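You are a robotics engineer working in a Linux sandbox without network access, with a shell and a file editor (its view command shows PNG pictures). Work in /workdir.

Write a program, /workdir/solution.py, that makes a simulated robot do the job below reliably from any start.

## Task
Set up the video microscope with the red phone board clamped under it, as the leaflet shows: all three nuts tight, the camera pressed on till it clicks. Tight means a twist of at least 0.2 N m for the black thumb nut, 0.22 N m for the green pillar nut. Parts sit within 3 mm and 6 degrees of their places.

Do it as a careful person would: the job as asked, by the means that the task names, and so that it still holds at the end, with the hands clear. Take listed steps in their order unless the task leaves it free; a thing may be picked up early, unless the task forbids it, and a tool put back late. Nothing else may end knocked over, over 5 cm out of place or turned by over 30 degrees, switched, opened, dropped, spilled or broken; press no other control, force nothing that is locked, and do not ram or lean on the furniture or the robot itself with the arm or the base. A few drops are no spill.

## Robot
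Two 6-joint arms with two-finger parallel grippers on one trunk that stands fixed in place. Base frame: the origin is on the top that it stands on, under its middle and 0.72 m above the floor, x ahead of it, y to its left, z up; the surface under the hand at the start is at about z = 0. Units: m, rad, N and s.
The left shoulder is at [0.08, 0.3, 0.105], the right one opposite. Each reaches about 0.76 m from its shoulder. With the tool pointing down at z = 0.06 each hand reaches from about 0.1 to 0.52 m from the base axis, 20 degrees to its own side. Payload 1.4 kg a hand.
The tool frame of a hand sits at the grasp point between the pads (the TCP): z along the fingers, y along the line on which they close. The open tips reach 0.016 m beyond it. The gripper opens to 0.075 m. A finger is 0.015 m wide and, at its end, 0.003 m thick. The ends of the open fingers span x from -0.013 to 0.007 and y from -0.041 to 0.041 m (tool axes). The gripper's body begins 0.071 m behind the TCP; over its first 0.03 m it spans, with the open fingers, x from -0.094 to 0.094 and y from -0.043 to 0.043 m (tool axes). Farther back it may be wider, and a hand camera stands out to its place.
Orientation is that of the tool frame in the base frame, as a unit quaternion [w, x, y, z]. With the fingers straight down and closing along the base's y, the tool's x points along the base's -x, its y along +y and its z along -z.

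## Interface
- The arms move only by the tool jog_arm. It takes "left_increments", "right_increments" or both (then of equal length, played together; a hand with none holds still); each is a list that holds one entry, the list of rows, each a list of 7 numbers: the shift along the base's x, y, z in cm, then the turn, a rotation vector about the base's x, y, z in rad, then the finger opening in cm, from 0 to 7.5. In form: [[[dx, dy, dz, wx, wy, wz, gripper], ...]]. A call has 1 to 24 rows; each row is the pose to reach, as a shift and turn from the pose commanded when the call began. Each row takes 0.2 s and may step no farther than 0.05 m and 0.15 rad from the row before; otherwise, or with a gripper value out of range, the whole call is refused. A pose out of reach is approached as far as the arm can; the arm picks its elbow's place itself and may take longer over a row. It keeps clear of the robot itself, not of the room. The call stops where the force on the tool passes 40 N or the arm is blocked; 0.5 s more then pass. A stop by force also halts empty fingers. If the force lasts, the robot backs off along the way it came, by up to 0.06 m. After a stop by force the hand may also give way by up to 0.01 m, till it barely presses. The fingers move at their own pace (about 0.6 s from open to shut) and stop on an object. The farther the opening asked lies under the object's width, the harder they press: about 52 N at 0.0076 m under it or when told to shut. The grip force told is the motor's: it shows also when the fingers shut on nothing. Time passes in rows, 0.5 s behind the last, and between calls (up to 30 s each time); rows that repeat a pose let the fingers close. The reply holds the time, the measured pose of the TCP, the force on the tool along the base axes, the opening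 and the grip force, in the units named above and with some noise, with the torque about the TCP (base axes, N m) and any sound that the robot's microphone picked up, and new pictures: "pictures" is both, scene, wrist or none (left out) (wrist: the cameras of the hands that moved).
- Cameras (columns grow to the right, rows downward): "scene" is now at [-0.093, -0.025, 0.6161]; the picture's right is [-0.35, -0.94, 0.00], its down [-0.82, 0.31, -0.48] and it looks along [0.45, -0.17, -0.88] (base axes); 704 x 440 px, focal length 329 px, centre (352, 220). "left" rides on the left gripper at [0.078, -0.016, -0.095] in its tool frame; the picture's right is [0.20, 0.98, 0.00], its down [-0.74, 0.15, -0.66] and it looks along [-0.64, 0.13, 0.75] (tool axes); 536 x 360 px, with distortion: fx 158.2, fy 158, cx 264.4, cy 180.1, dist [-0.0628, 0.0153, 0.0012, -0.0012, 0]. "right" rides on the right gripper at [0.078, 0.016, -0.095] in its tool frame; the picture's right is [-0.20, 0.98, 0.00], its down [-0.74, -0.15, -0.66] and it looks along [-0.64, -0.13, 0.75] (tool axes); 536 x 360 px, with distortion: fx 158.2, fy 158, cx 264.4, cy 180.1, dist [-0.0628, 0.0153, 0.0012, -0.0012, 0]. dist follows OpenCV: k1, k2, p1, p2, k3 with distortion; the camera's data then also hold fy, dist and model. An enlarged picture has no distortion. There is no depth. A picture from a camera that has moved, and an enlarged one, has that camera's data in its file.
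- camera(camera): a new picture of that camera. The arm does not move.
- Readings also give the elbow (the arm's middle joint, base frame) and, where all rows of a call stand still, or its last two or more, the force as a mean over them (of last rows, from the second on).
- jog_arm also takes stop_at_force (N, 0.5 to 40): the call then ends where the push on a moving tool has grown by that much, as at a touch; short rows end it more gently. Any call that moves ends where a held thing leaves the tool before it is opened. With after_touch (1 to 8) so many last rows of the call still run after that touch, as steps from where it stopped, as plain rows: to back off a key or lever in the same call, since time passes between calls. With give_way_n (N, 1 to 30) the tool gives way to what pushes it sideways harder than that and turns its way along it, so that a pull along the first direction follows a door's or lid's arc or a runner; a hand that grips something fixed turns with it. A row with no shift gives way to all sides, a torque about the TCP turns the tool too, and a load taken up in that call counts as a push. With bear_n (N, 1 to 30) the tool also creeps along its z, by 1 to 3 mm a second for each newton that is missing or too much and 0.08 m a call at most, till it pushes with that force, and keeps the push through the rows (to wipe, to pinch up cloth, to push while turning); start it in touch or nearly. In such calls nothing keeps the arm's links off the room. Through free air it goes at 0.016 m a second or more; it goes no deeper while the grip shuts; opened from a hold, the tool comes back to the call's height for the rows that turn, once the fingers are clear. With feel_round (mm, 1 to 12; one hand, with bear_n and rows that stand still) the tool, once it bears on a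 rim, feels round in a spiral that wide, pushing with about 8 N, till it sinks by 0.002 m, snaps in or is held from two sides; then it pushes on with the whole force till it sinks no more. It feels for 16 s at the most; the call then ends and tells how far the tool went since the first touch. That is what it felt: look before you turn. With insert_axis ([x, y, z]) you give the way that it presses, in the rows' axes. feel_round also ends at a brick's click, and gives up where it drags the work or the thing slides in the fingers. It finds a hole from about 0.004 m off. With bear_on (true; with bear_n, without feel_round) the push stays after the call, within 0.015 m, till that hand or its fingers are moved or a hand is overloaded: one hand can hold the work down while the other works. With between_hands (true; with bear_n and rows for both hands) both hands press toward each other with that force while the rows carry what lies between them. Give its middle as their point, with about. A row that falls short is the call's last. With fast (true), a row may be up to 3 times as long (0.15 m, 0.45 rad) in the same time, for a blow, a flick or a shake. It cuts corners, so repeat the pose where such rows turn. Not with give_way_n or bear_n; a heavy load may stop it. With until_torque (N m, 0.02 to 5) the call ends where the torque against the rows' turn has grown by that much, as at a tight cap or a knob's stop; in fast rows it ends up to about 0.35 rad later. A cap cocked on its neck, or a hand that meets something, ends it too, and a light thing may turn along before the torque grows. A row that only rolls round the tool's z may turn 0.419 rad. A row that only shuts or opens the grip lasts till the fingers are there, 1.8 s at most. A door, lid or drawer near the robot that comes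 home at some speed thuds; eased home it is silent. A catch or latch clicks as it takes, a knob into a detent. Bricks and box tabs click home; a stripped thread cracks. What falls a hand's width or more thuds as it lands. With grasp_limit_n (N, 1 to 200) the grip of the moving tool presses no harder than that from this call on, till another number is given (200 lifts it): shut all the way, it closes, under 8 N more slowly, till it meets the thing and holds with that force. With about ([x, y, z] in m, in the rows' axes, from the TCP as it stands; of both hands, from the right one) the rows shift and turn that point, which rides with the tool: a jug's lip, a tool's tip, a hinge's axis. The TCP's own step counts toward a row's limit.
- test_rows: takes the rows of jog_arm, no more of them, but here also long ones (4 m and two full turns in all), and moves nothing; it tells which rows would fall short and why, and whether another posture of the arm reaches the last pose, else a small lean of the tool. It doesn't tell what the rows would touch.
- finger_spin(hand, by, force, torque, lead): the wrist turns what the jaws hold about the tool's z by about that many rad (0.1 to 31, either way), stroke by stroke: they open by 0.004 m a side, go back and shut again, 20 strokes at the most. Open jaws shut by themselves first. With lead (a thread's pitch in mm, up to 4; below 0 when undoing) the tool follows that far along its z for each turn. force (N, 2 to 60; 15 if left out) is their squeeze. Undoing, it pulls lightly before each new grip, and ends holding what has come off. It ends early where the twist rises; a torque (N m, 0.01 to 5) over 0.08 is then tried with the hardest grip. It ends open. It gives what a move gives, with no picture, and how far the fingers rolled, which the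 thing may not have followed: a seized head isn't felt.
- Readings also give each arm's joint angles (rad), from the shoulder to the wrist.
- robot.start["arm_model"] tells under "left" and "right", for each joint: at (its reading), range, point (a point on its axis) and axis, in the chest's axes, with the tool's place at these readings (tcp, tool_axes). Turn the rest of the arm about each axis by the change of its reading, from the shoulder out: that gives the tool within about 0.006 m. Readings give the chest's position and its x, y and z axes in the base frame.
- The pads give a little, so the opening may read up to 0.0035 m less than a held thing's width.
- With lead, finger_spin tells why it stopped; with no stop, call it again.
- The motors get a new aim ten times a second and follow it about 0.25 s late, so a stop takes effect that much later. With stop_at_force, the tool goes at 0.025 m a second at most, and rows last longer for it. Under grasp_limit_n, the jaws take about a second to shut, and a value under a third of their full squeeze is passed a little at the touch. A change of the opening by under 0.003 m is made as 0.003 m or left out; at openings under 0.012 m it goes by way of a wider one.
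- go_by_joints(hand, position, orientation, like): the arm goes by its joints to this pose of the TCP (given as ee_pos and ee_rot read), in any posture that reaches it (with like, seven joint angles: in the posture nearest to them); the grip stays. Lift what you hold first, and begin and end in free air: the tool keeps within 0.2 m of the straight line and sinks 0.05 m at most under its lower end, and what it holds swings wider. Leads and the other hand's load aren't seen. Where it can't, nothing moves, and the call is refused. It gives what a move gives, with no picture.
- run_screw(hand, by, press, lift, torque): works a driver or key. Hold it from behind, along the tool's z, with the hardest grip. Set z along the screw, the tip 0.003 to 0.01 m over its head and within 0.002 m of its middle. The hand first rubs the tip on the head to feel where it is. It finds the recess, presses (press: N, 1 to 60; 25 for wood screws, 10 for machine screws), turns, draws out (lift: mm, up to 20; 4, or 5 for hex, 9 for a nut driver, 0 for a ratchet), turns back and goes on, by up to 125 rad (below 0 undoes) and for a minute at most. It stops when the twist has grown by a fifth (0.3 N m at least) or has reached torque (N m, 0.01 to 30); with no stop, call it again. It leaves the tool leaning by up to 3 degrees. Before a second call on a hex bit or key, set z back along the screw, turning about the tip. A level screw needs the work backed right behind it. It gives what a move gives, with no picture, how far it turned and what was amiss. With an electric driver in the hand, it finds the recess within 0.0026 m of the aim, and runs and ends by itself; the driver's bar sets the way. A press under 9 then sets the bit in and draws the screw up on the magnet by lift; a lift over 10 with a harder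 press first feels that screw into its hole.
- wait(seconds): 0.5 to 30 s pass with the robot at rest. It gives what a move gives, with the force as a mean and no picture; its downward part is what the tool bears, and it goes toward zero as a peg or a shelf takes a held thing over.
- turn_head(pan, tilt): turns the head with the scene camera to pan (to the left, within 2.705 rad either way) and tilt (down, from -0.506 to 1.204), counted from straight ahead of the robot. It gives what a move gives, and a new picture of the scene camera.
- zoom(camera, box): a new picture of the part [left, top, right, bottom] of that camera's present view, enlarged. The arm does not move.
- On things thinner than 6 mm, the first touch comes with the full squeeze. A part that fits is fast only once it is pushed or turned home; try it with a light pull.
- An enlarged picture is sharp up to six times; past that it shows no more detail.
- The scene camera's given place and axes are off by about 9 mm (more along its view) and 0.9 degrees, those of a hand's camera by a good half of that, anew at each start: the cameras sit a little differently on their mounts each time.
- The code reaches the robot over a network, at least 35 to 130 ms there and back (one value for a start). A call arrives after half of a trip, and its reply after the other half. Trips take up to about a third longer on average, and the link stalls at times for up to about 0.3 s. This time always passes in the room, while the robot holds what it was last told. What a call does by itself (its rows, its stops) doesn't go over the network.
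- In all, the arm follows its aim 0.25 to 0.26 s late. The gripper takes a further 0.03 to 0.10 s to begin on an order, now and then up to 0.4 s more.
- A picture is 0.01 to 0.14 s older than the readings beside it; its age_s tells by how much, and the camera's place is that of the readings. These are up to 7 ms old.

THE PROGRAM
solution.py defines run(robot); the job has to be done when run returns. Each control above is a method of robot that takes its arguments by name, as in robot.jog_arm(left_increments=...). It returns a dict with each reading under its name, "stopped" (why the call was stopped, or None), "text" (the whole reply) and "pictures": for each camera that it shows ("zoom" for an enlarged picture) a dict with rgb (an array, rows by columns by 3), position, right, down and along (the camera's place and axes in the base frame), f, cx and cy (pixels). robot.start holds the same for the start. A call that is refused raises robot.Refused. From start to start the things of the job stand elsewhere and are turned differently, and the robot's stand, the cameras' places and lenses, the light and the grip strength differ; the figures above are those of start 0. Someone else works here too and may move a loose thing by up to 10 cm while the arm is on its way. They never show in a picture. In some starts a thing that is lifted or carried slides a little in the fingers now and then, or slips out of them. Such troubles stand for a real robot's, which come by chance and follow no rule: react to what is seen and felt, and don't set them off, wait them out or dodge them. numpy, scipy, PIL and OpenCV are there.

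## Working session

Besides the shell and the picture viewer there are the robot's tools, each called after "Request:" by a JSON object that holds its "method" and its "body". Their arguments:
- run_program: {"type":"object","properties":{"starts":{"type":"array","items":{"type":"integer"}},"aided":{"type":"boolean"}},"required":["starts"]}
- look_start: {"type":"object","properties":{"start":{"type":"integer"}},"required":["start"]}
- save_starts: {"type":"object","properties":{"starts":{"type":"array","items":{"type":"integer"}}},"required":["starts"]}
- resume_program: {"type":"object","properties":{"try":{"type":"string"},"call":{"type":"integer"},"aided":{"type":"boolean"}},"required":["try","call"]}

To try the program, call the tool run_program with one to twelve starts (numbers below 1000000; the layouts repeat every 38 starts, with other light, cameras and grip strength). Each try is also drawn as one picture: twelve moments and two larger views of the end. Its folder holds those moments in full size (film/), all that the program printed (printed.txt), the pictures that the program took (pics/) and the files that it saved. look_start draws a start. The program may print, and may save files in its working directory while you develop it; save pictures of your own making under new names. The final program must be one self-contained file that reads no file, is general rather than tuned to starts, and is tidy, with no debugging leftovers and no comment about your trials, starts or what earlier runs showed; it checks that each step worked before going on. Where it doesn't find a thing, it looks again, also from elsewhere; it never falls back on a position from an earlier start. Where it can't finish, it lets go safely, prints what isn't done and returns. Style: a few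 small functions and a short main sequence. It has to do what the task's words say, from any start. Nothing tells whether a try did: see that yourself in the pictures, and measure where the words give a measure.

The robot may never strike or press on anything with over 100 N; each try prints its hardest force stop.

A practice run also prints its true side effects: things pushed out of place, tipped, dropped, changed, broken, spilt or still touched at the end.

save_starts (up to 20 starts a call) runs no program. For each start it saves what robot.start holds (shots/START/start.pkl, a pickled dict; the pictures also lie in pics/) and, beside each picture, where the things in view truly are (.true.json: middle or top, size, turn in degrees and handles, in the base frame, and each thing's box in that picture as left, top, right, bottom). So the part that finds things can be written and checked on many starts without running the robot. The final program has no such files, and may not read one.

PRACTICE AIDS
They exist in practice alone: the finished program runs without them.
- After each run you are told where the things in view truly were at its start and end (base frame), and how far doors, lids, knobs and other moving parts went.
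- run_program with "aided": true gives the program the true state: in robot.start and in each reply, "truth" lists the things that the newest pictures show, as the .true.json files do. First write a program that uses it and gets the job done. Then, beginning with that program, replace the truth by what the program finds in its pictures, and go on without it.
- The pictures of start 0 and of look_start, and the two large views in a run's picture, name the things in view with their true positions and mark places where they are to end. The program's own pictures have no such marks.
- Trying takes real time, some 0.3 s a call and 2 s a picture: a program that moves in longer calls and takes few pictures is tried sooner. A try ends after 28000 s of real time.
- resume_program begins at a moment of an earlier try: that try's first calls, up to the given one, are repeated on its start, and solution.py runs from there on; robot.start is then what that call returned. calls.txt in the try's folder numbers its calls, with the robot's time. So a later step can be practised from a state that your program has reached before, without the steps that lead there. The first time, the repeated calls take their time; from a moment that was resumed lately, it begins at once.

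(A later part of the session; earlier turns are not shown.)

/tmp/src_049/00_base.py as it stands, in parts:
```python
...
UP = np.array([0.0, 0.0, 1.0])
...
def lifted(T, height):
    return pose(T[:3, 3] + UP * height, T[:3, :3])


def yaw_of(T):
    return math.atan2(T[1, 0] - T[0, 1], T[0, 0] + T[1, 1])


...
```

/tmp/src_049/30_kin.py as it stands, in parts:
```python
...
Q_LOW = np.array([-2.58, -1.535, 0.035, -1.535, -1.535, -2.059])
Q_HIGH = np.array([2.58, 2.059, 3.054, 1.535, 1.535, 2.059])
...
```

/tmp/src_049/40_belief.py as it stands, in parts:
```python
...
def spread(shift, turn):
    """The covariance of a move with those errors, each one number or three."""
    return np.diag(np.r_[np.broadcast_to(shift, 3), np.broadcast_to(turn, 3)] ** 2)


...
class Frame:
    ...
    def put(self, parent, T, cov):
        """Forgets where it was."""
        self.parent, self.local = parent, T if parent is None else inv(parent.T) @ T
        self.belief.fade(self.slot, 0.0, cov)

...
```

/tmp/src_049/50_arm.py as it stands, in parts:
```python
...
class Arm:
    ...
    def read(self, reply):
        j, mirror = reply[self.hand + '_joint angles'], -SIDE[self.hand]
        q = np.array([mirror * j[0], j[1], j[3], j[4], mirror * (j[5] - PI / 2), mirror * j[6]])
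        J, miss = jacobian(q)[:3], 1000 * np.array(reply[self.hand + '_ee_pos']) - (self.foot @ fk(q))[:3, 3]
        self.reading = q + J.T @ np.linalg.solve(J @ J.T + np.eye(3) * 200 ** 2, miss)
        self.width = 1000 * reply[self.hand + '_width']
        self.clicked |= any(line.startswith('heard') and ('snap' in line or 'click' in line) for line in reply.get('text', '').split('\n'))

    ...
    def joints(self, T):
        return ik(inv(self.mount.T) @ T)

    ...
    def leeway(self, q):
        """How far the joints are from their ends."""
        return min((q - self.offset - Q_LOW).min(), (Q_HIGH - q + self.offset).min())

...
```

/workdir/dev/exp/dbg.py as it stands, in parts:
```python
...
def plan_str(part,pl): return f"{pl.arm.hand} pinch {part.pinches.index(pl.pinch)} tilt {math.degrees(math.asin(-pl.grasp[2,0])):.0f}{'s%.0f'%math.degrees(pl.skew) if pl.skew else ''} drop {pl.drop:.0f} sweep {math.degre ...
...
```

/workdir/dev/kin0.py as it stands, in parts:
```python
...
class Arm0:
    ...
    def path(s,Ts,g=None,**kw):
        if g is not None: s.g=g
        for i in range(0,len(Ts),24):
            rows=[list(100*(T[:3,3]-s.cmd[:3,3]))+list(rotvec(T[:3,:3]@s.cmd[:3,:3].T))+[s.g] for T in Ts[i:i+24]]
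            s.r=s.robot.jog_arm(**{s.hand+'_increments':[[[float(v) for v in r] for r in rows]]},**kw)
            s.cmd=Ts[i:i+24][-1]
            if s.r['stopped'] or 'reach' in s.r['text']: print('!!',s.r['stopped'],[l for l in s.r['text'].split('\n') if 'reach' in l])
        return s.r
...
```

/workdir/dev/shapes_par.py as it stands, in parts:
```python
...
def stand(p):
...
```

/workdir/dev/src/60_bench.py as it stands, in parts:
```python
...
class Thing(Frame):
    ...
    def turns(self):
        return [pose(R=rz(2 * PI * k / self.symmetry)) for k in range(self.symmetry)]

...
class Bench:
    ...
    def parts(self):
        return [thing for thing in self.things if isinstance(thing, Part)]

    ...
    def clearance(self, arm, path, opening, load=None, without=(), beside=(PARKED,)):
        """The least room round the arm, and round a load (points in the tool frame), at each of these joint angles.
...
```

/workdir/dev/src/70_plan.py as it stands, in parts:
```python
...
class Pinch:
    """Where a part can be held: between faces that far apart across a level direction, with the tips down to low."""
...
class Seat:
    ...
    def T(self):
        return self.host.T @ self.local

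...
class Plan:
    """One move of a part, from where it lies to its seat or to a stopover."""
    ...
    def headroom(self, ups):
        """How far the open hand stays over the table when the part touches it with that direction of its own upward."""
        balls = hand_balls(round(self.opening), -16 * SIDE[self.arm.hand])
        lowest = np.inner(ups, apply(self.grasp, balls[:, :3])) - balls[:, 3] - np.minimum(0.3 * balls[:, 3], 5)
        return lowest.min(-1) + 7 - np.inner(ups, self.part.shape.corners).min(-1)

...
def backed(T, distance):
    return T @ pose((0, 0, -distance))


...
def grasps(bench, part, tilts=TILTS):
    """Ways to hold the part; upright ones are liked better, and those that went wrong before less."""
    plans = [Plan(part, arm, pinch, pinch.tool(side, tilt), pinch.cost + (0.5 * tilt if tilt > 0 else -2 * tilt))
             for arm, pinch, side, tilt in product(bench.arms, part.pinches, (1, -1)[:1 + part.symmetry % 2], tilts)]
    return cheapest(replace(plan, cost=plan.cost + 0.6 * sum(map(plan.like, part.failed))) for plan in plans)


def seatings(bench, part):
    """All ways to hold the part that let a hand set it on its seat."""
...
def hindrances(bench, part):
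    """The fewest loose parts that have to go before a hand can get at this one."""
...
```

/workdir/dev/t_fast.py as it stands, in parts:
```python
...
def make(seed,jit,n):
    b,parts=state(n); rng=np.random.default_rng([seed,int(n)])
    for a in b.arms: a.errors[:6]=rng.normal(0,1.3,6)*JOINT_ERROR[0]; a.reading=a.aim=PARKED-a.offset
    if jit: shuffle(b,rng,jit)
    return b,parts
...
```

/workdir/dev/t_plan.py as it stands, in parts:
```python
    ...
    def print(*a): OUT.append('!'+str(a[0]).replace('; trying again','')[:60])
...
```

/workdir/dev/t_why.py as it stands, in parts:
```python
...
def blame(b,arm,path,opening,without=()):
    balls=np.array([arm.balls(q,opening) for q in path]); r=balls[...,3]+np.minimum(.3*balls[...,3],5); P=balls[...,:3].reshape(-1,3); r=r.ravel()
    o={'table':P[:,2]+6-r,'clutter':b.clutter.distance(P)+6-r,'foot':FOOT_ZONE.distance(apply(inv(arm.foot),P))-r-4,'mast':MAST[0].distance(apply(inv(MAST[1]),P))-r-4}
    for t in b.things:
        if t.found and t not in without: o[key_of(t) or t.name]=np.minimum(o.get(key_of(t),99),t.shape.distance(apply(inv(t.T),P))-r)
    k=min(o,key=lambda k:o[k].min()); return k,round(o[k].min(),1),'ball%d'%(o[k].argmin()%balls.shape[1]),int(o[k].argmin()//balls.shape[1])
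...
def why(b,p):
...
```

```bash
cd /workdir; cat dev/t_fast.py dev/t_why.py dev/t_plan.py; cat dev/exp/main1.py; ls dev/cache
```

```text
# fast dry runs (no routes): t_fast.py SEED JITTER N...   JITTER 0 = the layout as it is
import sys; A=sys.argv[1:]; sys.argv=['x']
exec(open('/workdir/dev/t_plan.py').read())
import builtins
def shuffle(b,rng,size):
    for p in b.parts:
        if p.rest or not p.found: continue
        for _ in range(30):
            T=pose(p.middle*(1,1,0)+rng.normal(0,size,3)*(1,1,0),rz(rng.uniform(0,2*PI)))@pose(-p.shape.middle*(1,1,0)); P=apply(T,p.shape.points); c=apply(T,p.shape.middle)
            if c[0]>90 and min(norm(c[:2]-a.foot[:2,3]) for a in b.arms)<630 and b.clutter.distance(P).min()>15 and min(s.distance(apply(inv(U),P)).min() for s,U in b.scene(p)+[(FOOT,a.foot) for a in b.arms]+[MAST])>18:
                p.put(None,T,spread(.3,.003)); break
def teleport():
    global attend
    def swing(s,arm,q): arm.reading=arm.aim=q-arm.offset; arm.sag=np.zeros(6)
    def travel(s,arm,q,opening=None):
        s.park(arm.other); swing(s,arm,q)
        if opening: arm.grip(opening)
    Bench.swing,Bench.travel=swing,travel; attend=lambda b,p:None
def make(seed,jit,n):
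    b,parts=state(n); rng=np.random.default_rng([seed,int(n)])
    for a in b.arms: a.errors[:6]=rng.normal(0,1.3,6)*JOINT_ERROR[0]; a.reading=a.aim=PARKED-a.offset
    if jit: shuffle(b,rng,jit)
    return b,parts
if A:
    for n in A[2:]: state(n)
    dry(); teleport(); ONLY=eval(os.environ.get('ONLY','range(16)'))
    for n in A[2:]:
        b,parts=make(int(A[0]),float(A[1]),n); OUT=[]; t0=time.time(); D.rows=0
        for k,p in enumerate(parts):
            try:
                if k not in ONLY: raise Trouble('')
                if not p.found: OUT.append(key_of(p)+' unknown'); raise Trouble('')
                at=f'{p.middle[:2].round()} {math.degrees(yaw_of(p.T)):.0f}'; install(b,p)
            except (Trouble,Hopeless) as t:
                if str(t): OUT.append('!!'+str(t)+at)
                p.put(p.seat.host,p.seat.T,spread(.3,.003)); p.seated=p.found=True; [setattr(a,'held',None) for a in b.arms]
        out=[o for k,o in enumerate(OUT) if o not in OUT[max(k-2,0):k]]
        builtins.print(A[0],A[1],n,b.stand.T[:2,3].round(),f'{time.time()-t0:.0f}s {len(OUT)}:',', '.join(o for o in out if os.environ.get('ALL') or re.search(r'[!+[]|VIA| c|k-?\d|t-[3-9]|t70',o)),flush=True)
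# why can't part K be taken: t_why.py SEED:JIT:N:K ...
import sys; B=sys.argv[1:]; sys.argv=['x']
exec(open('/workdir/dev/t_fast.py').read())
def blame(b,arm,path,opening,without=()):
    balls=np.array([arm.balls(q,opening) for q in path]); r=balls[...,3]+np.minimum(.3*balls[...,3],5); P=balls[...,:3].reshape(-1,3); r=r.ravel()
    o={'table':P[:,2]+6-r,'clutter':b.clutter.distance(P)+6-r,'foot':FOOT_ZONE.distance(apply(inv(arm.foot),P))-r-4,'mast':MAST[0].distance(apply(inv(MAST[1]),P))-r-4}
    for t in b.things:
        if t.found and t not in without: o[key_of(t) or t.name]=np.minimum(o.get(key_of(t),99),t.shape.distance(apply(inv(t.T),P))-r)
    k=min(o,key=lambda k:o[k].min()); return k,round(o[k].min(),1),'ball%d'%(o[k].argmin()%balls.shape[1]),int(o[k].argmin()//balls.shape[1])
def top(b,p,R=170):
    c=p.middle; g=np.stack(np.meshgrid(np.linspace(R,-R,340),np.linspace(R,-R,340),indexing='ij'),-1)+c[:2]; P=np.c_[g.reshape(-1,2),np.zeros(340*340)]
    eye=np.r_[c[:2],20000]; _,col,own=cast(b.scene()+[a.bodies(PARKED)[-1] for a in b.arms]+[MAST],eye,unit(P-eye)); h=b.clutter.height[tuple(np.round((P-Clutter.CORNER)/10).astype(int)[:,:2].T)]
    col[h>0]=0.5*col[h>0]+0.5*np.c_[np.minimum(100+h*19,255),0*h,0*h][h>0]; im=col.reshape(340,340,3)[:,:,::-1].astype('u1').copy(); return im
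def why(b,p):
    res=[]
    for pl in grasps(b,p,TILTS):
      for skew in (0,.25,-.25,.45,-.45):
        for turn in p.turns()[::max(1,p.symmetry//12)]:
            pl=replace(pl,skew=skew); tool=p.T@turn@pl.approach; poses=[tool,backed(tool,16),backed(tool,32),lifted(tool,32)]; path=[pl.arm.solve(T) for T in poses]
            if any(q is None for q in path): continue
            path=[pl.arm.joints(lifted(T,2.)) for T in poses]
            res.append((b.clearance(pl.arm,path,pl.opening).min(),plan_str(p,pl)[:28],blame(b,pl.arm,path,pl.opening)))
    res.sort(key=lambda r:-r[0]); builtins.print(p.name,p.T[:2,3].round(),round(math.degrees(yaw_of(p.T))),'reachable',len(res))
    for r in res[:5]: builtins.print('    %.1f'%r[0],*r[1:])
if B:
  ims=[]
  for a in B:
    seed,jit,n,k=a.split(':'); b,parts=make(int(seed),float(jit),n); p=parts[int(k)]
    for q in parts[:int(k)]: q.put(q.seat.host,q.seat.T,spread(.3,.003)); q.seated=q.found=True
    why(b,p); im=top(b,p); cv2.putText(im,a,(4,16),0,0.6,(255,255,255),2); ims.append(im)
  while len(ims)%4: ims.append(ims[0]*0)
  cv2.imwrite('m.png',np.vstack([np.hstack(ims[k:k+4]) for k in range(0,len(ims),4)]))
# offline kinematic dry run: t_plan.py N...  (views from runs/035_startN or the newest run of that start; cached in dev/cache)
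import sys; ARGS=sys.argv[1:]; __name__='x'
exec(open('/workdir/dev/t_find.py').read())
def state(n):
    f=f'/workdir/dev/cache/{n}.z'
    if not os.path.exists(f):
        b,parts,truth=offline(os.path.dirname(sorted(glob.glob(f'runs/*_start{n}/views.pkl'))[-1])); survey_table(b); del b.head.mosaic
        for p in parts:
            c=[T for k,T in truth if k==key_of(p)]
            if p.found and c:
                T=min(c,key=lambda T:norm(T[:3,3]-p.T[:3,3])); b.belief.observe(p.slope()[:2],np.eye(2)/2,(T[:2,3]-p.T[:2,3])/2)
        shift=np.zeros(3)
        import json
        for fn in glob.glob(f'/workdir/shots/{n}/pics/*.true.json'): truth+=[truth_pose(t) for t in json.load(open(fn))['things'] if t['name'] in TRUTH]
        for p in parts:
            c=[T for k,T in truth if k==key_of(p) and not any(q.found and key_of(q)==k and norm(q.T[:3,3]-T[:3,3])<35 for q in parts)]
            if not p.found and c: p.put(None,pose(shift)@c[0],spread(1,0.01)); p.found=p.mapped=True; mark(p,b.surveys)
        b.clutter=Clutter(b.surveys); b.robot=None
        for x in (*b.arms,b.head,*[a.camera for a in b.arms]): x.robot=None
        os.chdir('/tmp'); save('c',(b,b.stand,parts)); os.chdir('/workdir'); os.system(f'mv /tmp/ck_c_0.z {f}')
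    r=Rob(); r.start=pickle.load(open('/workdir/shots/0/start.pkl','rb')); init=Clutter.__init__
    b,_,parts=restore(r,base64.b64encode(open(f,'rb').read())); Clutter.__init__=init
    for a in b.arms: a.reading=a.aim=PARKED.copy(); a.errors[:]=0
    h=b.clutter.height
    if not ((h>8)&(h<72)).any():
        rows=np.arange(len(h))[:,None]; tall=h==72; behind=rows-np.maximum.accumulate(np.where(~tall,rows,-99)); last=np.flatnonzero((~tall).any(1)).max()-3
        cols=np.flatnonzero((~tall).any(0)); inner=np.zeros(h.shape,bool); inner[:last,cols[0]+3:cols[-1]-3]=True
        b.clutter.set_heights(np.where(tall&(behind<15)&inner,2*behind+2,h))
    return b,parts
def dry():
    global screw_down,print,choose,check,tamp,wiggle
    def send(s,path,**k):
        for a,c in zip([s.target]+list(path),path):
            g=gap(s.tool(a),s.tool(c))
            if norm(g[:3])>50 or norm(g[3:])>0.15: OUT.append(f'!ROW({norm(g[:3]):.0f},{norm(g[3:]):.2f})')
        if len(path): s.reading=s.aim=path[-1]-s.offset
        D.rows+=len(path)+3; s.width=s.opening or s.width; s.clicked=True
    def grip(s,o,*a): s.opening=o; s.width=o or D.plan.pinch.width-1.5
    Arm.send,Arm.grip,Arm.settle=send,grip,_settle; Bench.look=lambda s,c,things,*a:things
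    def screw_down(plan): plan.part.loose=False
    def print(*a): OUT.append('!'+str(a[0]).replace('; trying again','')[:60])
    _c=choose; _a=attend
    def att(b,pl):
        t=time.time(); _a(b,pl); o=pl.arm.other; w=o.camera.T[:3,3]-pl.part.seat.T[:3,3]-UP*pl.part.seat.entry
        if os.environ.get('ATT'): OUT.append('!parked' if np.abs(o.q-PARKED).max()<.1 else f'+{key_of(pl.part)[:3]} {norm(w):.0f}/{math.degrees(math.asin(unit(w)[2])):.0f} {time.time()-t:.0f}s')
    globals()['attend']=att
    def choose(b,p):
        t=time.time(); D.plan=pl=_c(b,p); t=time.time()-t; q=pl.part
        OUT.append(('' if q is p else '+')+f"{key_of(q)[:4]} {pl.arm.hand[0]}{q.pinches.index(pl.pinch)}t{math.degrees(math.asin(-pl.grasp[2,0])):.0f}"+(f'k{math.degrees(pl.skew):.0f}' if pl.skew else '')+(f'd{pl.drop:.0f}' if pl.drop else '')+(f's{math.degrees(pl.sweep):.0f}' if 0<pl.sweep<1.2 else '')+(f' c{pl.cost:.1f}' if pl.cost>2.2 else '')+(' VIA' if pl.stopover is not None else '')+(f' [{t:.0f}s]' if t>25 else '')); return pl
    def check(b,pl): p=pl.part; p.put(p.seat.host,p.seat.T,spread(.3,.003)); p.seated=p.found=True
if ARGS:
    S=[(n,state(n)) for n in ARGS]; dry(); import builtins
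    for n,(b,parts) in S:
        OUT=[]; t0=time.time(); D.rows=0
        for p in parts:
            try:
                if not p.found: OUT.append(key_of(p)+' unknown'); raise Trouble('')
                install(b,p)
            except (Trouble,Hopeless) as t: OUT.append('!!'+str(t)); p.put(p.seat.host,p.seat.T,spread(.3,.003)); p.seated=p.found=True; [setattr(a,'held',None) for a in b.arms]
        out=[o for k,o in enumerate(OUT) if o not in OUT[max(k-2,0):k]]
        builtins.print(n,b.stand.T[:2,3].round(),f'{math.degrees(yaw_of(b.stand.T)):.0f}deg {time.time()-t0:.0f}s rows {D.rows}:',', '.join(o for o in out if os.environ.get('ALL') or re.search(r'[!+[]|VIA| c|k-?\d|t-[3-9]|t70',o)),flush=True)
def off(plan):
    part=plan.part; return fmt(min((gap(g,part.T) for g in (plan.goal,part.seat.T)),key=lambda e:norm(e[3:])))
def _trace(name,method):
    f=globals()[name]
    def g(*a,**k):
        plan=next(x for x in a if isinstance(x,Plan)); arm=plan.arm; _s=getattr(arm,method); n=D.calls
        def send(*b,**kk):
            try: _s(*b,**kk)
            finally:
                if name!='screw_down' or arm.opening==0: L(f'    {name}: off',off(plan),'aim',gap(arm.T,arm.aimed)[:3].round(1),'F',arm.force,'T',arm.torque if name!='slide' else '',f'w {arm.width:.1f}')
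        setattr(arm,method,send)
        try: r=f(*a,**k); L('  ',name.upper(),D.calls-n,f'drop {plan.drop:.0f}'); return r
        finally: delattr(arm,method)
    globals()[name]=g
_trace('slide','line'); _trace('screw_down','send'); _trace('press_on','send')
_wiggle=wiggle
def wiggle(bench,plan,T,size,depth,hopping=False):
    _wiggle(bench,plan,T,size,depth,hopping); L('WIGGLE' if size==4 else 'TAMP' if size>4 else 'ROCK',key_of(plan.part),'hop' if hopping else 'ros',off(plan),f'level {plan.part.seat.snug:.1f} rest {resting_height(plan):.1f} F',plan.arm.force)
_lay=lay; OFFSET=0; D.forced=[]
def force(plan,h):
    if OFFSET and D.forced.count(plan.part.name)<(1 if plan.part.shape is BOARD else REPEAT):
        D.forced.append(plan.part.name); e=np.random.default_rng().normal(0,OFFSET,3); plan.arm.glide(over(plan.part,moved(plan.goal,np.array([e[0],e[1],0,0,0,e[2]/70])),h)); L('FORCED',e); return True
def lay(bench,plan):
    n=D.calls; _lay(bench,plan); L('LAID',D.calls-n,off(plan)); force(plan,3)
_enter=enter; _slide=slide; REPEAT=1
def enter(bench,plan):
    D.skip=plan.part.shape is CRADLE and force(plan,5.5)
    if not D.skip: _enter(bench,plan)
def slide(bench,plan):
    if not D.skip: _slide(bench,plan)
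_push=push_edge
def push_edge(bench,part,point,way,distance):
    L('PUSH',point[:2],f'{distance:.1f}'); _l=Arm.line
    def line(s,T,step=25.0,**k):
        _l(s,T,step,**k)
        if step==0.8: L('    pushed',s.hand[0],fmt(gap(T,s.T)),'F',s.force)
    Arm.line=line
    try: return _push(bench,part,point,way,distance)
    finally: Arm.line=_l
_beside=beside_stud
def beside_stud(plan,k):
    _r=plan.arm.relax
    def relax(): L('FELT',off(plan),'F',plan.arm.force); _r()
    plan.arm.relax=relax
    try: return _beside(plan,k)
    finally: del plan.arm.relax
_choose=choose
def choose(bench,part):
    t=time.process_time(); plan=_choose(bench,part); part=plan.part; L('=====',part.name,plan_str(part,plan),'' if plan.stopover is None else f'STOPOVER {plan.stopover[:2,3]}','from',part.T[:3,3].round(),f'cpu {time.process_time()-t:.0f}'); return plan
_lift=lift
def lift(bench,plan): _lift(bench,plan); L('in hand',fmt(gap(inv(plan.grasp),plan.part.local)))
_search=search
def search(bench,thing):
    L('SEARCH',thing.name); n=len(VIEWS); r=_search(bench,thing); L('FOUND' if r else 'FOUND NOT',thing.name,thing.T[:3,3].round(),f'up {thing.T[2,2]:.2f}','views',len(VIEWS)-n); return r
def truth_of(bench,part,cam):
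    return [t for t in (bench.robot.camera(camera=cam).get('truth',[]) if TRUE else []) if TRUTH.get(t['name'],[0])[0]==key_of(part) and norm(1000*np.array(t['centre'])[:2]-part.middle[:2])<25]
_check=check
def check(bench,plan):
    part=plan.part; _check(bench,plan); L('RESULT',part.name,part.seated,off(plan),*[f"TRUE {(1000*np.array(t['foot_top_z'])).round()}" for t in truth_of(bench,part,plan.arm.hand)])
def print(*a):
    L('TROUBLE',*a,'in',[f.name for f in traceback.extract_tb(sys.exc_info()[2]) if f.name not in ('g','install','advance')]); D.troubles+=1
    if D.troubles>TROUBLES: raise RuntimeError('too many troubles')
DROP=[]; _send=Arm.send
def send(s,path,**k):
    p=s.held
    if p and key_of(p) in DROP and sys._getframe(1).f_code.co_name=='swing':
        DROP.remove(key_of(p)); n=min(int(np.random.default_rng().uniform(3,16)),len(path))
        _send(s,path[:n]); L('TROUBLE forced drop',p.T[:3,3].round()); s.opening=s.width+7; _send(s,[path[n-1]]*2); s.opening=0; return _send(s,[path[n-1]]*5)
    return _send(s,path,**k)
Arm.send=send
_attend=attend
def attend(bench,plan):
    _attend(bench,plan); w=plan.arm.other.camera.T[:3,3]-plan.part.seat.T[:3,3]-UP*plan.part.seat.entry; L('attend',f'{norm(w):.0f} mm {math.degrees(math.asin(unit(w)[2])):.0f} deg')
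_survey_table=survey_table
def survey_table(bench): _survey_table(bench); L('MISSING',[t.name for t in bench.things if not t.found])
D.troubles=0; TRUE=True; TROUBLES=12; TODO=range(16)
def run(robot):
    robot=Spy(robot)
    try:
        if BLOB: bench,stand,parts=restore(robot,BLOB); D.calls=CALL; D.bench=bench
        else:
            D.bench=bench=Bench(robot); add_kit(bench); parts=bench.parts; stand=bench.stand
            prepare(bench); L('STAND',stand.T[:2,3].round(),round(math.degrees(yaw_of(stand.T))))
        for k,part in enumerate(parts):
            if part.seated or k not in TODO: continue
            save(str(k),(bench,stand,parts))
            try:
                install(bench,part)
                for _ in range((REPEAT-1)*(OFFSET>0 and k==0)): part.seated=False; part.failed=[]; install(bench,part)
            except Hopeless as t:
                L('TROUBLE',t)
                if k in (0,6,7,8,9,10) or any(a.held for a in bench.arms): raise
                L('SKIP',part.name)
        save('end',(bench,stand,parts)); finish(bench)
        L('DONE',f'cpu {time.process_time():.0f}',time.strftime('%H:%M:%S'))
    except Exception: L('FAILED',traceback.format_exc()); sys.stdout.write(traceback.format_exc()[-150:])
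1.z
10.z
11.z
14.z
20.z
21.z
22.z
23.z
24.z
25.z
26.z
27.z
28.z
4.z
5.z
6.z
7.z
```

```bash
cd /workdir; export OMP_NUM_THREADS=1; (timeout 500 python3 dev/t_why.py 2:0:22:8 > /tmp/o1 2>&1 &) ; ALL=1 ONLY='[10]' timeout 500 python3 dev/t_fast.py 3 0 28; cat /tmp/o1; cat /tmp/b1.py
```

```text
3 0 28 [ 277. -184.] 26s 15: brac r0t0 VIA, brac l0t0 VIA, !!the monitor bracket could not be put in its place[ 160. -467.] -58
orange spacer [665. -50.] 64 reachable 52
    -6.0 left pinch 1 tilt 60s-14 dro ('table', np.float64(-6.0), 'ball107', 0)
    -13.0 left pinch 0 tilt 60s-14 dro ('table', np.float64(-13.0), 'ball107', 0)
    -17.8 right pinch 1 tilt 55s-26 dr ('stand', np.float64(-17.8), 'ball2', 0)
    -18.9 right pinch 1 tilt 55s14 dro ('monitor', np.float64(-18.9), 'ball107', 2)
    -19.3 right pinch 1 tilt 60s-26 dr ('stand', np.float64(-19.3), 'ball2', 0)
import sys; A=sys.argv[1:]; sys.argv=['x']
src=open('/workdir/dev/t_why.py').read(); exec(src[:src.index('ims=[]')].replace("A=sys.argv[1:]","_=0"))
def load_ck(f): return restore(Rob(),base64.b64encode(open(f,'rb').read()))
for n in A:
    b,stand,parts=load_ck(glob.glob(f'runs/049_start{n}/ck_10_*.z')[0]); p=parts[10]
    print(n,'stand',stand.T[:2,3].round(),[ (a.hand,(a.offset*1000).round()) for a in b.arms])
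    S=seatings(b,p)
    print('  seatings',[plan_str(p,pl) for pl in S])
    res=[]
    for pl in grasps(b,p):
        for turn in p.turns():
            tool=p.seat.T@turn@pl.grasp; path=[pl.arm.joints(T) for T in (tool,backed(tool,32),lifted(tool,p.seat.entry),lifted(tool,p.seat.entry+14))]
            if any(q is None for q in path): continue
            lee=[pl.arm.leeway(q) for q in path]; q=path[int(np.argmin(lee))]
            if min(lee)>-0.25: res.append((min(lee),plan_str(p,pl)[:24],'side',np.sign(pl.grasp[1,0]*pl.grasp[2,2]+1e-9),'joint',int(np.minimum(q-Q_LOW,Q_HIGH-q).argmin()),'at',int(np.argmin(lee)),'q2 %.2f'%min(q[2] for q in path),'room %.1f'%b.clearance(pl.arm,path,pl.pinch.width+8,without=[p]).min(),blame(b,pl.arm,path,pl.pinch.width+8,[p])[::2],q.round(2)))
    for r in sorted(res,key=lambda r:-r[0])[:16]: print('  %.2f'%r[0],*r[1:])
```

View /workdir/m.png

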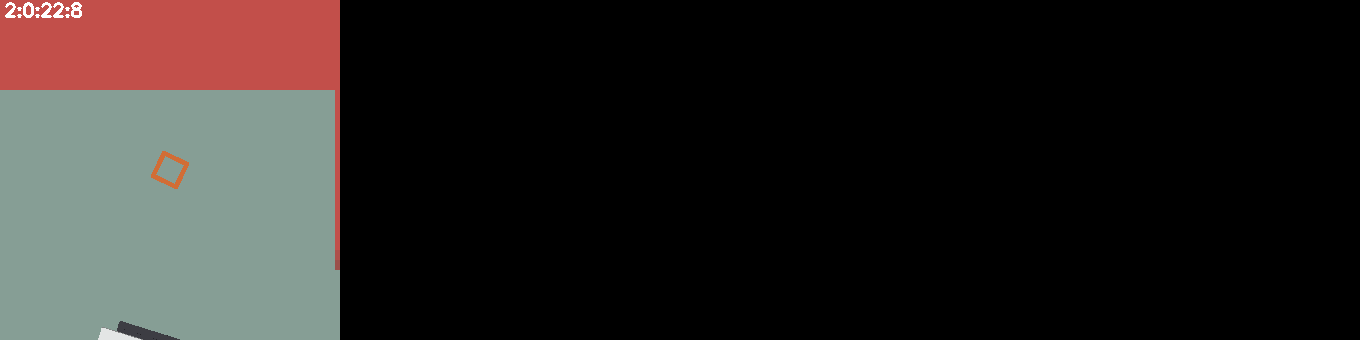

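```bash
cd /workdir; ls runs/050_start22 runs/050_start22/*/ | head -20; ls runs/049_start22 | head -30
```

```text
runs/050_start22:
pics

runs/050_start22/pics/:
000_left.json
000_left.png
000_right.json
000_right.png
000_scene.json
000_scene.png
calls.txt
ck_0_55.z
dbg.txt
film
film.png
obs.pkl
pics
printed.txt
s0001.jpg
s0002.jpg
s0003.jpg
s0004.jpg
s0005.jpg
s0006.jpg
s0007.jpg
s0008.jpg
s0009.jpg
s0010.jpg
s0011.jpg
s0012.jpg
s0013.jpg
s0014.jpg
s0015.jpg
s0016.jpg
s0017.jpg
s0018.jpg
s0019.jpg
s0020.jpg
s0021.jpg
s0022.jpg
```

View /workdir/runs/050_start22/pics/000_scene.png

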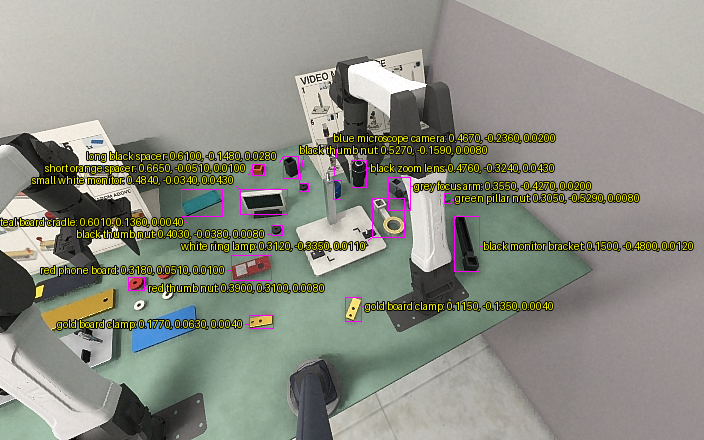

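```bash
cd /workdir; export OMP_NUM_THREADS=1; cat > /tmp/h1.py <<'E'
import sys; Z=sys.argv[1:]; sys.argv=['x']
exec(open('/workdir/dev/t_why.py').read())
for a in Z:
    seed,jit,n,k=a.split(':'); b,parts=make(int(seed),float(jit),n); p=parts[int(k)]
    for q in parts[:int(k)]: q.put(q.seat.host,q.seat.T,spread(.3,.003)); q.seated=q.found=True
    builtins.print(b.stand.T[:2,3], [(a.offset*1000).round() for a in b.arms],[h.name for h in hindrances(b,p)])
    for q in parts[int(k)+1:]: q.found=False
    why(b,p)
E
python3 /tmp/h1.py 2:0:22:8 1:0:22:8 3:0:22:8; cat dev/src/00_base.py | sed -n 1,107p
```

```text
[ 277.69 -182.62] [array([-10.,  -3., -36., -23., -26.,  52.]), array([ 13., -15., -13.,  -9., -70.,  31.])] []
orange spacer [665. -50.] 64 reachable 52
    -6.0 left pinch 1 tilt 60s-14 dro ('table', np.float64(-6.0), 'ball107', 0)
    -9.2 left pinch 1 tilt 60 drop 0  ('holder', np.float64(-9.2), 'ball107', 0)
    -13.0 left pinch 0 tilt 60 drop 0  ('table', np.float64(-13.0), 'ball107', 0)
    -13.0 left pinch 0 tilt 60s-14 dro ('table', np.float64(-13.0), 'ball107', 0)
    -15.0 left pinch 0 tilt 60s14 drop ('holder', np.float64(-15.0), 'ball107', 1)
[ 277.69 -182.62] [array([ -3.,  -7.,  -9., -94., -11.,  21.]), array([-29., -10., -27.,  25., -82.,  78.])] []
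orange spacer [665. -50.] 64 reachable 52
    -6.0 left pinch 1 tilt 60s-14 dro ('table', np.float64(-6.0), 'ball107', 0)
    -9.2 left pinch 1 tilt 60 drop 0  ('holder', np.float64(-9.2), 'ball107', 0)
    -13.0 left pinch 0 tilt 60 drop 0  ('table', np.float64(-13.0), 'ball107', 0)
    -13.0 left pinch 0 tilt 60s-14 dro ('table', np.float64(-13.0), 'ball107', 0)
    -15.0 left pinch 0 tilt 60s14 drop ('holder', np.float64(-15.0), 'ball107', 1)
[ 277.69 -182.62] [array([-12.,   7., -25.,  -9.,  88.,   8.]), array([-19., -13.,  51.,  -4., -15.,  49.])] []
orange spacer [665. -50.] 64 reachable 52
    -6.0 left pinch 1 tilt 60s-14 dro ('table', np.float64(-6.0), 'ball107', 0)
    -9.2 left pinch 1 tilt 60 drop 0  ('holder', np.float64(-9.2), 'ball107', 0)
    -13.0 left pinch 0 tilt 60 drop 0  ('table', np.float64(-13.0), 'ball107', 0)
    -13.0 left pinch 0 tilt 60s-14 dro ('table', np.float64(-13.0), 'ball107', 0)
    -15.0 left pinch 0 tilt 60s14 drop ('holder', np.float64(-15.0), 'ball107', 1)
"""Sets up the video microscope as its leaflet shows.

Every part has a small solid model. Its place is found by fitting that model's edges to enlarged pictures, both
where it lies and in the fingers, and it is then steered onto its seat relative to the stand seen in the same view.
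Lengths are in mm, angles in rad; poses are 4 x 4 matrices in the base frame.
"""
import math
from contextlib import contextmanager, suppress
from dataclasses import dataclass, replace
from functools import lru_cache
from itertools import islice, product

import cv2
import numpy as np
from scipy import ndimage
from scipy.sparse.csgraph import dijkstra
from scipy.spatial.distance import cdist
from scipy.spatial.transform import Rotation

PI = math.pi
UP = np.array([0.0, 0.0, 1.0])


class Trouble(Exception):
    """A step did not work out."""


class Hopeless(Exception):
    """The job cannot go on."""


# ---------------------------------------------------------------- poses

def rx(a):
    c, s = math.cos(a), math.sin(a)
    return np.array([[1, 0, 0], [0, c, -s], [0, s, c]])


def ry(a):
    c, s = math.cos(a), math.sin(a)
    return np.array([[c, 0, s], [0, 1, 0], [-s, 0, c]])


def rz(a):
    c, s = math.cos(a), math.sin(a)
    return np.array([[c, -s, 0], [s, c, 0], [0, 0, 1]])


def rot(vector):
    return cv2.Rodrigues(np.array(vector, float))[0]


def rotvec(R):
    return Rotation.from_matrix(R).as_rotvec()


def pose(p=(0, 0, 0), R=None):
    T = np.eye(4)
    T[:3, 3] = p
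    if R is not None:
        T[:3, :3] = R
    return T


def inv(T):
    return pose(-T[:3, :3].T @ T[:3, 3], T[:3, :3].T)


def apply(T, points):
    return np.asarray(points) @ T[:3, :3].T + T[:3, 3]


def moved(T, d):
    """T shifted by d[:3] and turned about its own origin by d[3:], both in the axes that T is given in."""
    return pose(T[:3, 3] + d[:3], rot(d[3:]) @ T[:3, :3])


def gap(A, B):
    """The move that takes A to B."""
    return np.r_[B[:3, 3] - A[:3, 3], rotvec(B[:3, :3] @ A[:3, :3].T)]


def lifted(T, height):
    return pose(T[:3, 3] + UP * height, T[:3, :3])


def yaw_of(T):
    return math.atan2(T[1, 0] - T[0, 1], T[0, 0] + T[1, 1])


def levelled(T, like):
    """The pose like, shifted and turned on the level to where T is."""
    return pose((*T[:2, 3], like[2, 3]), rz(yaw_of(T @ inv(like))) @ like[:3, :3])


def norm(v):
    return float(np.linalg.norm(v))


def unit(v):
    return v / np.maximum(np.linalg.norm(v, axis=-1, keepdims=True), 1e-9)


def dots(a, b):
    return np.einsum('...i,...i->...', a, b)
```

```bash
cd /workdir; export OMP_NUM_THREADS=1; cat > /tmp/b2.py <<'E'
import sys; Z=sys.argv[1:]; sys.argv=['x']
exec(open('/workdir/dev/t_why.py').read())
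for a in Z:
    seed,jit,n,k=a.split(':'); b,parts=make(int(seed),float(jit),n); p=parts[int(k)]
    for q in parts[:int(k)]: q.put(q.seat.host,q.seat.T,spread(.3,.003)); q.seated=q.found=True
    print(n,'stand',b.stand.T[:2,3].round(),[ (a.hand,(a.offset*1000).round()) for a in b.arms])
    S=seatings(b,p)
    print('  seatings',[(plan_str(p,pl),round(pl.headroom(UP))) for pl in S])
    res=[]
    for pl in grasps(b,p):
        for turn in p.turns():
            tool=p.seat.T@turn@pl.grasp; path=[pl.arm.joints(T) for T in (tool,backed(tool,32),lifted(tool,p.seat.snug+4),lifted(tool,p.seat.entry+14))]
            if any(q is None for q in path): continue
            lee=[pl.arm.leeway(q) for q in path]; q=path[int(np.argmin(lee))]
            if min(lee)>-0.3 and pl.headroom(UP)>0: res.append((min(lee),plan_str(p,pl)[:24],np.round(lee,2),'joint',int(np.minimum(q-Q_LOW,Q_HIGH-q).argmin()),'room %.1f'%b.clearance(pl.arm,path,pl.pinch.width+8,without=[p]).min(),blame(b,pl.arm,path,pl.pinch.width+8,[p])[::2],q.round(2)))
    for r in sorted(res,key=lambda r:-r[0])[:16]: print('  %.2f'%r[0],*r[1:])
E
python3 /tmp/b2.py 3:0:28:10
```

```text
28 stand [ 277. -184.] [('left', array([ 10.,   8., -16.,  24.,  17.,  16.])), ('right', array([ -3.,   3.,   1., -26., -14.,  83.]))]
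  seatings [('left pinch 0 tilt 60 drop 0 sweep 0 cost 1.3', -15), ('left pinch 1 tilt 60 drop 0 sweep 0 cost 1.4', -5), ('left pinch 0 tilt 70 drop 0 sweep 0 cost 1.4', -42), ('left pinch 1 tilt 70 drop 0 sweep 0 cost 1.5', -32), ('left pinch 2 tilt 70 drop 0 sweep 0 cost 2.0', -42), ('right pinch 0 tilt -40 drop 0 sweep 0 cost 3.0', 6), ('right pinch 0 tilt -50 drop 0 sweep 0 cost 3.4', -13)]
  -0.05 right pinch 0 tilt -40 d [ 0.19  0.03  0.09 -0.05] joint 3 room 2.6 ('focus', 'ball11') [-0.09  0.18  1.49  1.56 -0.69  1.46]
  -0.09 right pinch 0 tilt -30 d [ 0.15  0.01  0.06 -0.09] joint 3 room 2.5 ('focus', 'ball11') [-0.03  0.18  1.39  1.6  -0.52  1.55]
  -0.09 right pinch 0 tilt 50 dr [ 0.16 -0.02  0.06 -0.09] joint 3 room 2.4 ('focus', 'ball10') [ 0.04  0.18  1.32  1.6  -0.87 -1.5 ]
  -0.09 right pinch 0 tilt 45 dr [ 0.16 -0.01  0.06 -0.09] joint 3 room 2.4 ('focus', 'ball10') [ 0.08  0.18  1.28  1.6  -0.78 -1.45]
  -0.10 right pinch 1 tilt -40 d [ 0.14 -0.01  0.05 -0.1 ] joint 3 room 5.1 ('stand', 'ball8') [-0.1   0.19  1.44  1.61 -0.69  1.45]
  -0.11 right pinch 0 tilt 40 dr [ 0.15 -0.01  0.05 -0.11] joint 3 room 2.4 ('focus', 'ball10') [ 0.13  0.2   1.24  1.62 -0.69 -1.4 ]
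  -0.14 right pinch 1 tilt -30 d [ 0.11 -0.03  0.02 -0.14] joint 3 room 5.0 ('stand', 'ball8') [-0.03  0.19  1.34  1.64 -0.52  1.54]
  -0.14 right pinch 0 tilt -20 d [ 0.11 -0.03  0.02 -0.14] joint 3 room 2.3 ('focus', 'ball11') [ 0.05  0.19  1.3   1.65 -0.35  1.63]
  -0.15 right pinch 1 tilt 50 dr [ 0.11 -0.08  0.01 -0.15] joint 3 room 5.0 ('stand', 'ball13') [ 0.03  0.2   1.26  1.65 -0.87 -1.51]
  -0.15 right pinch 0 tilt 30 dr [ 0.12 -0.03  0.02 -0.15] joint 3 room 2.3 ('focus', 'ball10') [ 0.22  0.23  1.14  1.65 -0.51 -1.32]
  -0.15 right pinch 1 tilt 55 dr [ 0.1  -0.1   0.01 -0.15] joint 3 room 5.0 ('stand', 'ball13') [-0.    0.19  1.31  1.66 -0.96 -1.57]
  -0.15 right pinch 1 tilt 45 dr [ 0.11 -0.06  0.01 -0.15] joint 3 room 5.0 ('stand', 'ball13') [ 0.07  0.2   1.22  1.66 -0.78 -1.46]
  -0.16 right pinch 1 tilt 40 dr [ 0.1  -0.06  0.   -0.16] joint 3 room 5.0 ('stand', 'ball13') [ 0.12  0.22  1.17  1.67 -0.69 -1.41]
  -0.17 right pinch 2 tilt -40 d [ 0.06 -0.09 -0.03 -0.17] joint 3 room 14.8 ('focus', 'ball12') [-0.23  0.24  1.42  1.68 -0.67  1.28]
  -0.18 right pinch 2 tilt -30 d [ 0.07 -0.08 -0.03 -0.18] joint 3 room 14.1 ('focus', 'ball12') [-0.17  0.22  1.35  1.69 -0.51  1.38]
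  -0.19 right pinch 1 tilt -20 d [ 0.07 -0.07 -0.03 -0.19] joint 3 room 4.9 ('stand', 'ball8') [ 0.05  0.21  1.23  1.69 -0.35  1.63]
```

```bash
cd /workdir; export OMP_NUM_THREADS=1; cat > /tmp/b3.py <<'E'
import sys; Z=sys.argv[1:]; sys.argv=['x']
exec(open('/workdir/dev/t_why.py').read())
for a in Z:
    seed,jit,n,k=a.split(':'); b,parts=make(int(seed),float(jit),n); p=parts[int(k)]
    for q in parts[:int(k)]: q.put(q.seat.host,q.seat.T,spread(.3,.003)); q.seated=q.found=True
    print(n,'stand',b.stand.T[:2,3].round(),math.degrees(yaw_of(b.stand.T)))
    arm=b.arms[0]
    for t in (45,50,53,55,57,60):
      for low in (2,8,14):
       for at in (0,8):
        for side in (1,-1):
            pl=Plan(p,arm,Pinch(30,low,24,0,(0,at)),None,0); pl.grasp=pl.pinch.tool(side,math.radians(t))
            tool=p.seat.T@pl.grasp; path=[pl.arm.joints(T) for T in (tool,backed(tool,32),lifted(tool,p.seat.snug+4),lifted(tool,p.seat.entry+6),lifted(tool,p.seat.entry+14))]
            if tool[1,2]>0: continue
            print(t,low,at,'head %.0f'%pl.headroom(UP),[None if q is None else (round(arm.leeway(q),2).item(),round(q[2],2).item()) for q in path], None if path[0] is None else path[0].round(2))
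E
python3 /tmp/b3.py 3:0:28:10
```

```text
28 stand [ 277. -184.] -0.30911628909915484
45 2 0 head 9 [None, None, None, None, None] None
45 2 8 head 9 [None, None, None, None, None] None
45 8 0 head 15 [None, None, None, None, None] None
45 8 8 head 15 [None, None, None, None, None] None
45 14 0 head 21 [None, None, None, None, None] None
45 14 8 head 21 [None, None, None, None, None] None
50 2 0 head 9 [(0.64, 0.68), (0.6, 0.73), None, None, None] [-0.87  0.82  0.68  0.92  0.52  0.49]
50 2 8 head 9 [(0.67, 0.76), (0.62, 0.8), (0.48, 0.5), None, None] [-0.86  0.77  0.76  0.89  0.53  0.5 ]
50 8 0 head 15 [(0.61, 0.63), (0.56, 0.68), None, None, None] [-0.87  0.83  0.63  0.95  0.52  0.49]
50 8 8 head 15 [(0.64, 0.72), (0.59, 0.76), (0.38, 0.4), None, None] [-0.86  0.78  0.72  0.92  0.53  0.5 ]
50 14 0 head 21 [(0.57, 0.58), (0.53, 0.64), None, None, None] [-0.87  0.84  0.58  0.99  0.53  0.5 ]
50 14 8 head 21 [(0.61, 0.68), (0.56, 0.72), None, None, None] [-0.86  0.79  0.68  0.95  0.53  0.5 ]
53 2 0 head 3 [(0.79, 0.85), (0.74, 0.9), (0.64, 0.66), None, None] [-0.86  0.74  0.85  0.77  0.55  0.47]
53 2 8 head 3 [(0.8, 0.91), (0.76, 0.95), (0.68, 0.74), None, None] [-0.85  0.7   0.91  0.75  0.56  0.48]
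53 8 0 head 9 [(0.76, 0.82), (0.71, 0.87), (0.59, 0.61), None, None] [-0.86  0.74  0.82  0.8   0.56  0.47]
53 8 8 head 9 [(0.78, 0.88), (0.73, 0.92), (0.64, 0.69), None, None] [-0.85  0.71  0.88  0.78  0.56  0.48]
53 14 0 head 15 [(0.73, 0.79), (0.68, 0.84), (0.53, 0.55), None, None] [-0.86  0.75  0.79  0.83  0.56  0.48]
53 14 8 head 15 [(0.75, 0.85), (0.7, 0.89), (0.61, 0.65), None, None] [-0.85  0.71  0.85  0.81  0.56  0.48]
55 2 0 head -2 [(0.87, 0.94), (0.83, 1.0), (0.75, 0.78), (0.44, 0.46), None] [-0.86  0.7   0.94  0.69  0.57  0.46]
55 2 8 head -2 [(0.89, 0.99), (0.84, 1.04), (0.77, 0.85), (0.56, 0.58), (0.43, 0.45)] [-0.85  0.67  0.99  0.67  0.58  0.47]
55 8 0 head 4 [(0.85, 0.91), (0.8, 0.97), (0.72, 0.74), (0.26, 0.28), None] [-0.86  0.7   0.91  0.71  0.58  0.46]
55 8 8 head 4 [(0.86, 0.97), (0.81, 1.02), (0.74, 0.81), (0.49, 0.51), None] [-0.85  0.67  0.97  0.7   0.58  0.47]
55 14 0 head 10 [(0.82, 0.89), (0.78, 0.94), (0.69, 0.71), None, None] [-0.85  0.7   0.89  0.74  0.58  0.46]
55 14 8 head 10 [(0.84, 0.94), (0.79, 0.99), (0.71, 0.78), (0.4, 0.42), None] [-0.84  0.67  0.94  0.72  0.59  0.47]
57 2 0 head -7 [(0.95, 1.02), (0.91, 1.08), (0.84, 0.89), (0.63, 0.65), (0.53, 0.55)] [-0.85  0.67  1.02  0.61  0.59  0.44]
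57 2 8 head -7 [(0.95, 1.07), (0.92, 1.12), (0.86, 0.94), (0.7, 0.73), (0.63, 0.65)] [-0.84  0.64  1.07  0.59  0.6   0.45]
57 8 0 head -1 [(0.93, 1.0), (0.89, 1.06), (0.81, 0.85), (0.57, 0.59), (0.44, 0.46)] [-0.85  0.67  1.    0.63  0.59  0.44]
57 8 8 head -1 [(0.94, 1.04), (0.9, 1.1), (0.83, 0.91), (0.66, 0.68), (0.56, 0.58)] [-0.84  0.64  1.04  0.62  0.6   0.45]
57 14 0 head 5 [(0.9, 0.97), (0.86, 1.03), (0.78, 0.82), (0.5, 0.52), (0.28, 0.3)] [-0.85  0.67  0.97  0.66  0.6   0.44]
57 14 8 head 5 [(0.92, 1.02), (0.87, 1.07), (0.8, 0.88), (0.61, 0.62), (0.49, 0.51)] [-0.84  0.64  1.02  0.64  0.6   0.45]
60 2 0 head -15 [(0.93, 1.13), (0.9, 1.2), (0.93, 1.02), (0.82, 0.83), (0.75, 0.77)] [-0.84  0.62  1.13  0.49  0.62  0.42]
60 2 8 head -15 [(0.92, 1.17), (0.89, 1.23), (0.92, 1.06), (0.85, 0.89), (0.8, 0.83)] [-0.83  0.6   1.17  0.48  0.63  0.42]
60 8 0 head -9 [(0.93, 1.11), (0.9, 1.17), (0.93, 0.99), (0.77, 0.79), (0.7, 0.72)] [-0.84  0.62  1.11  0.51  0.62  0.42]
60 8 8 head -9 [(0.92, 1.15), (0.89, 1.21), (0.92, 1.03), (0.82, 0.85), (0.77, 0.79)] [-0.83  0.59  1.15  0.5   0.63  0.43]
60 14 0 head -3 [(0.93, 1.09), (0.9, 1.15), (0.92, 0.96), (0.73, 0.75), (0.66, 0.67)] [-0.84  0.62  1.09  0.53  0.63  0.42]
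60 14 8 head -3 [(0.92, 1.13), (0.89, 1.19), (0.92, 1.01), (0.79, 0.82), (0.73, 0.75)] [-0.83  0.59  1.13  0.52  0.63  0.43]
```

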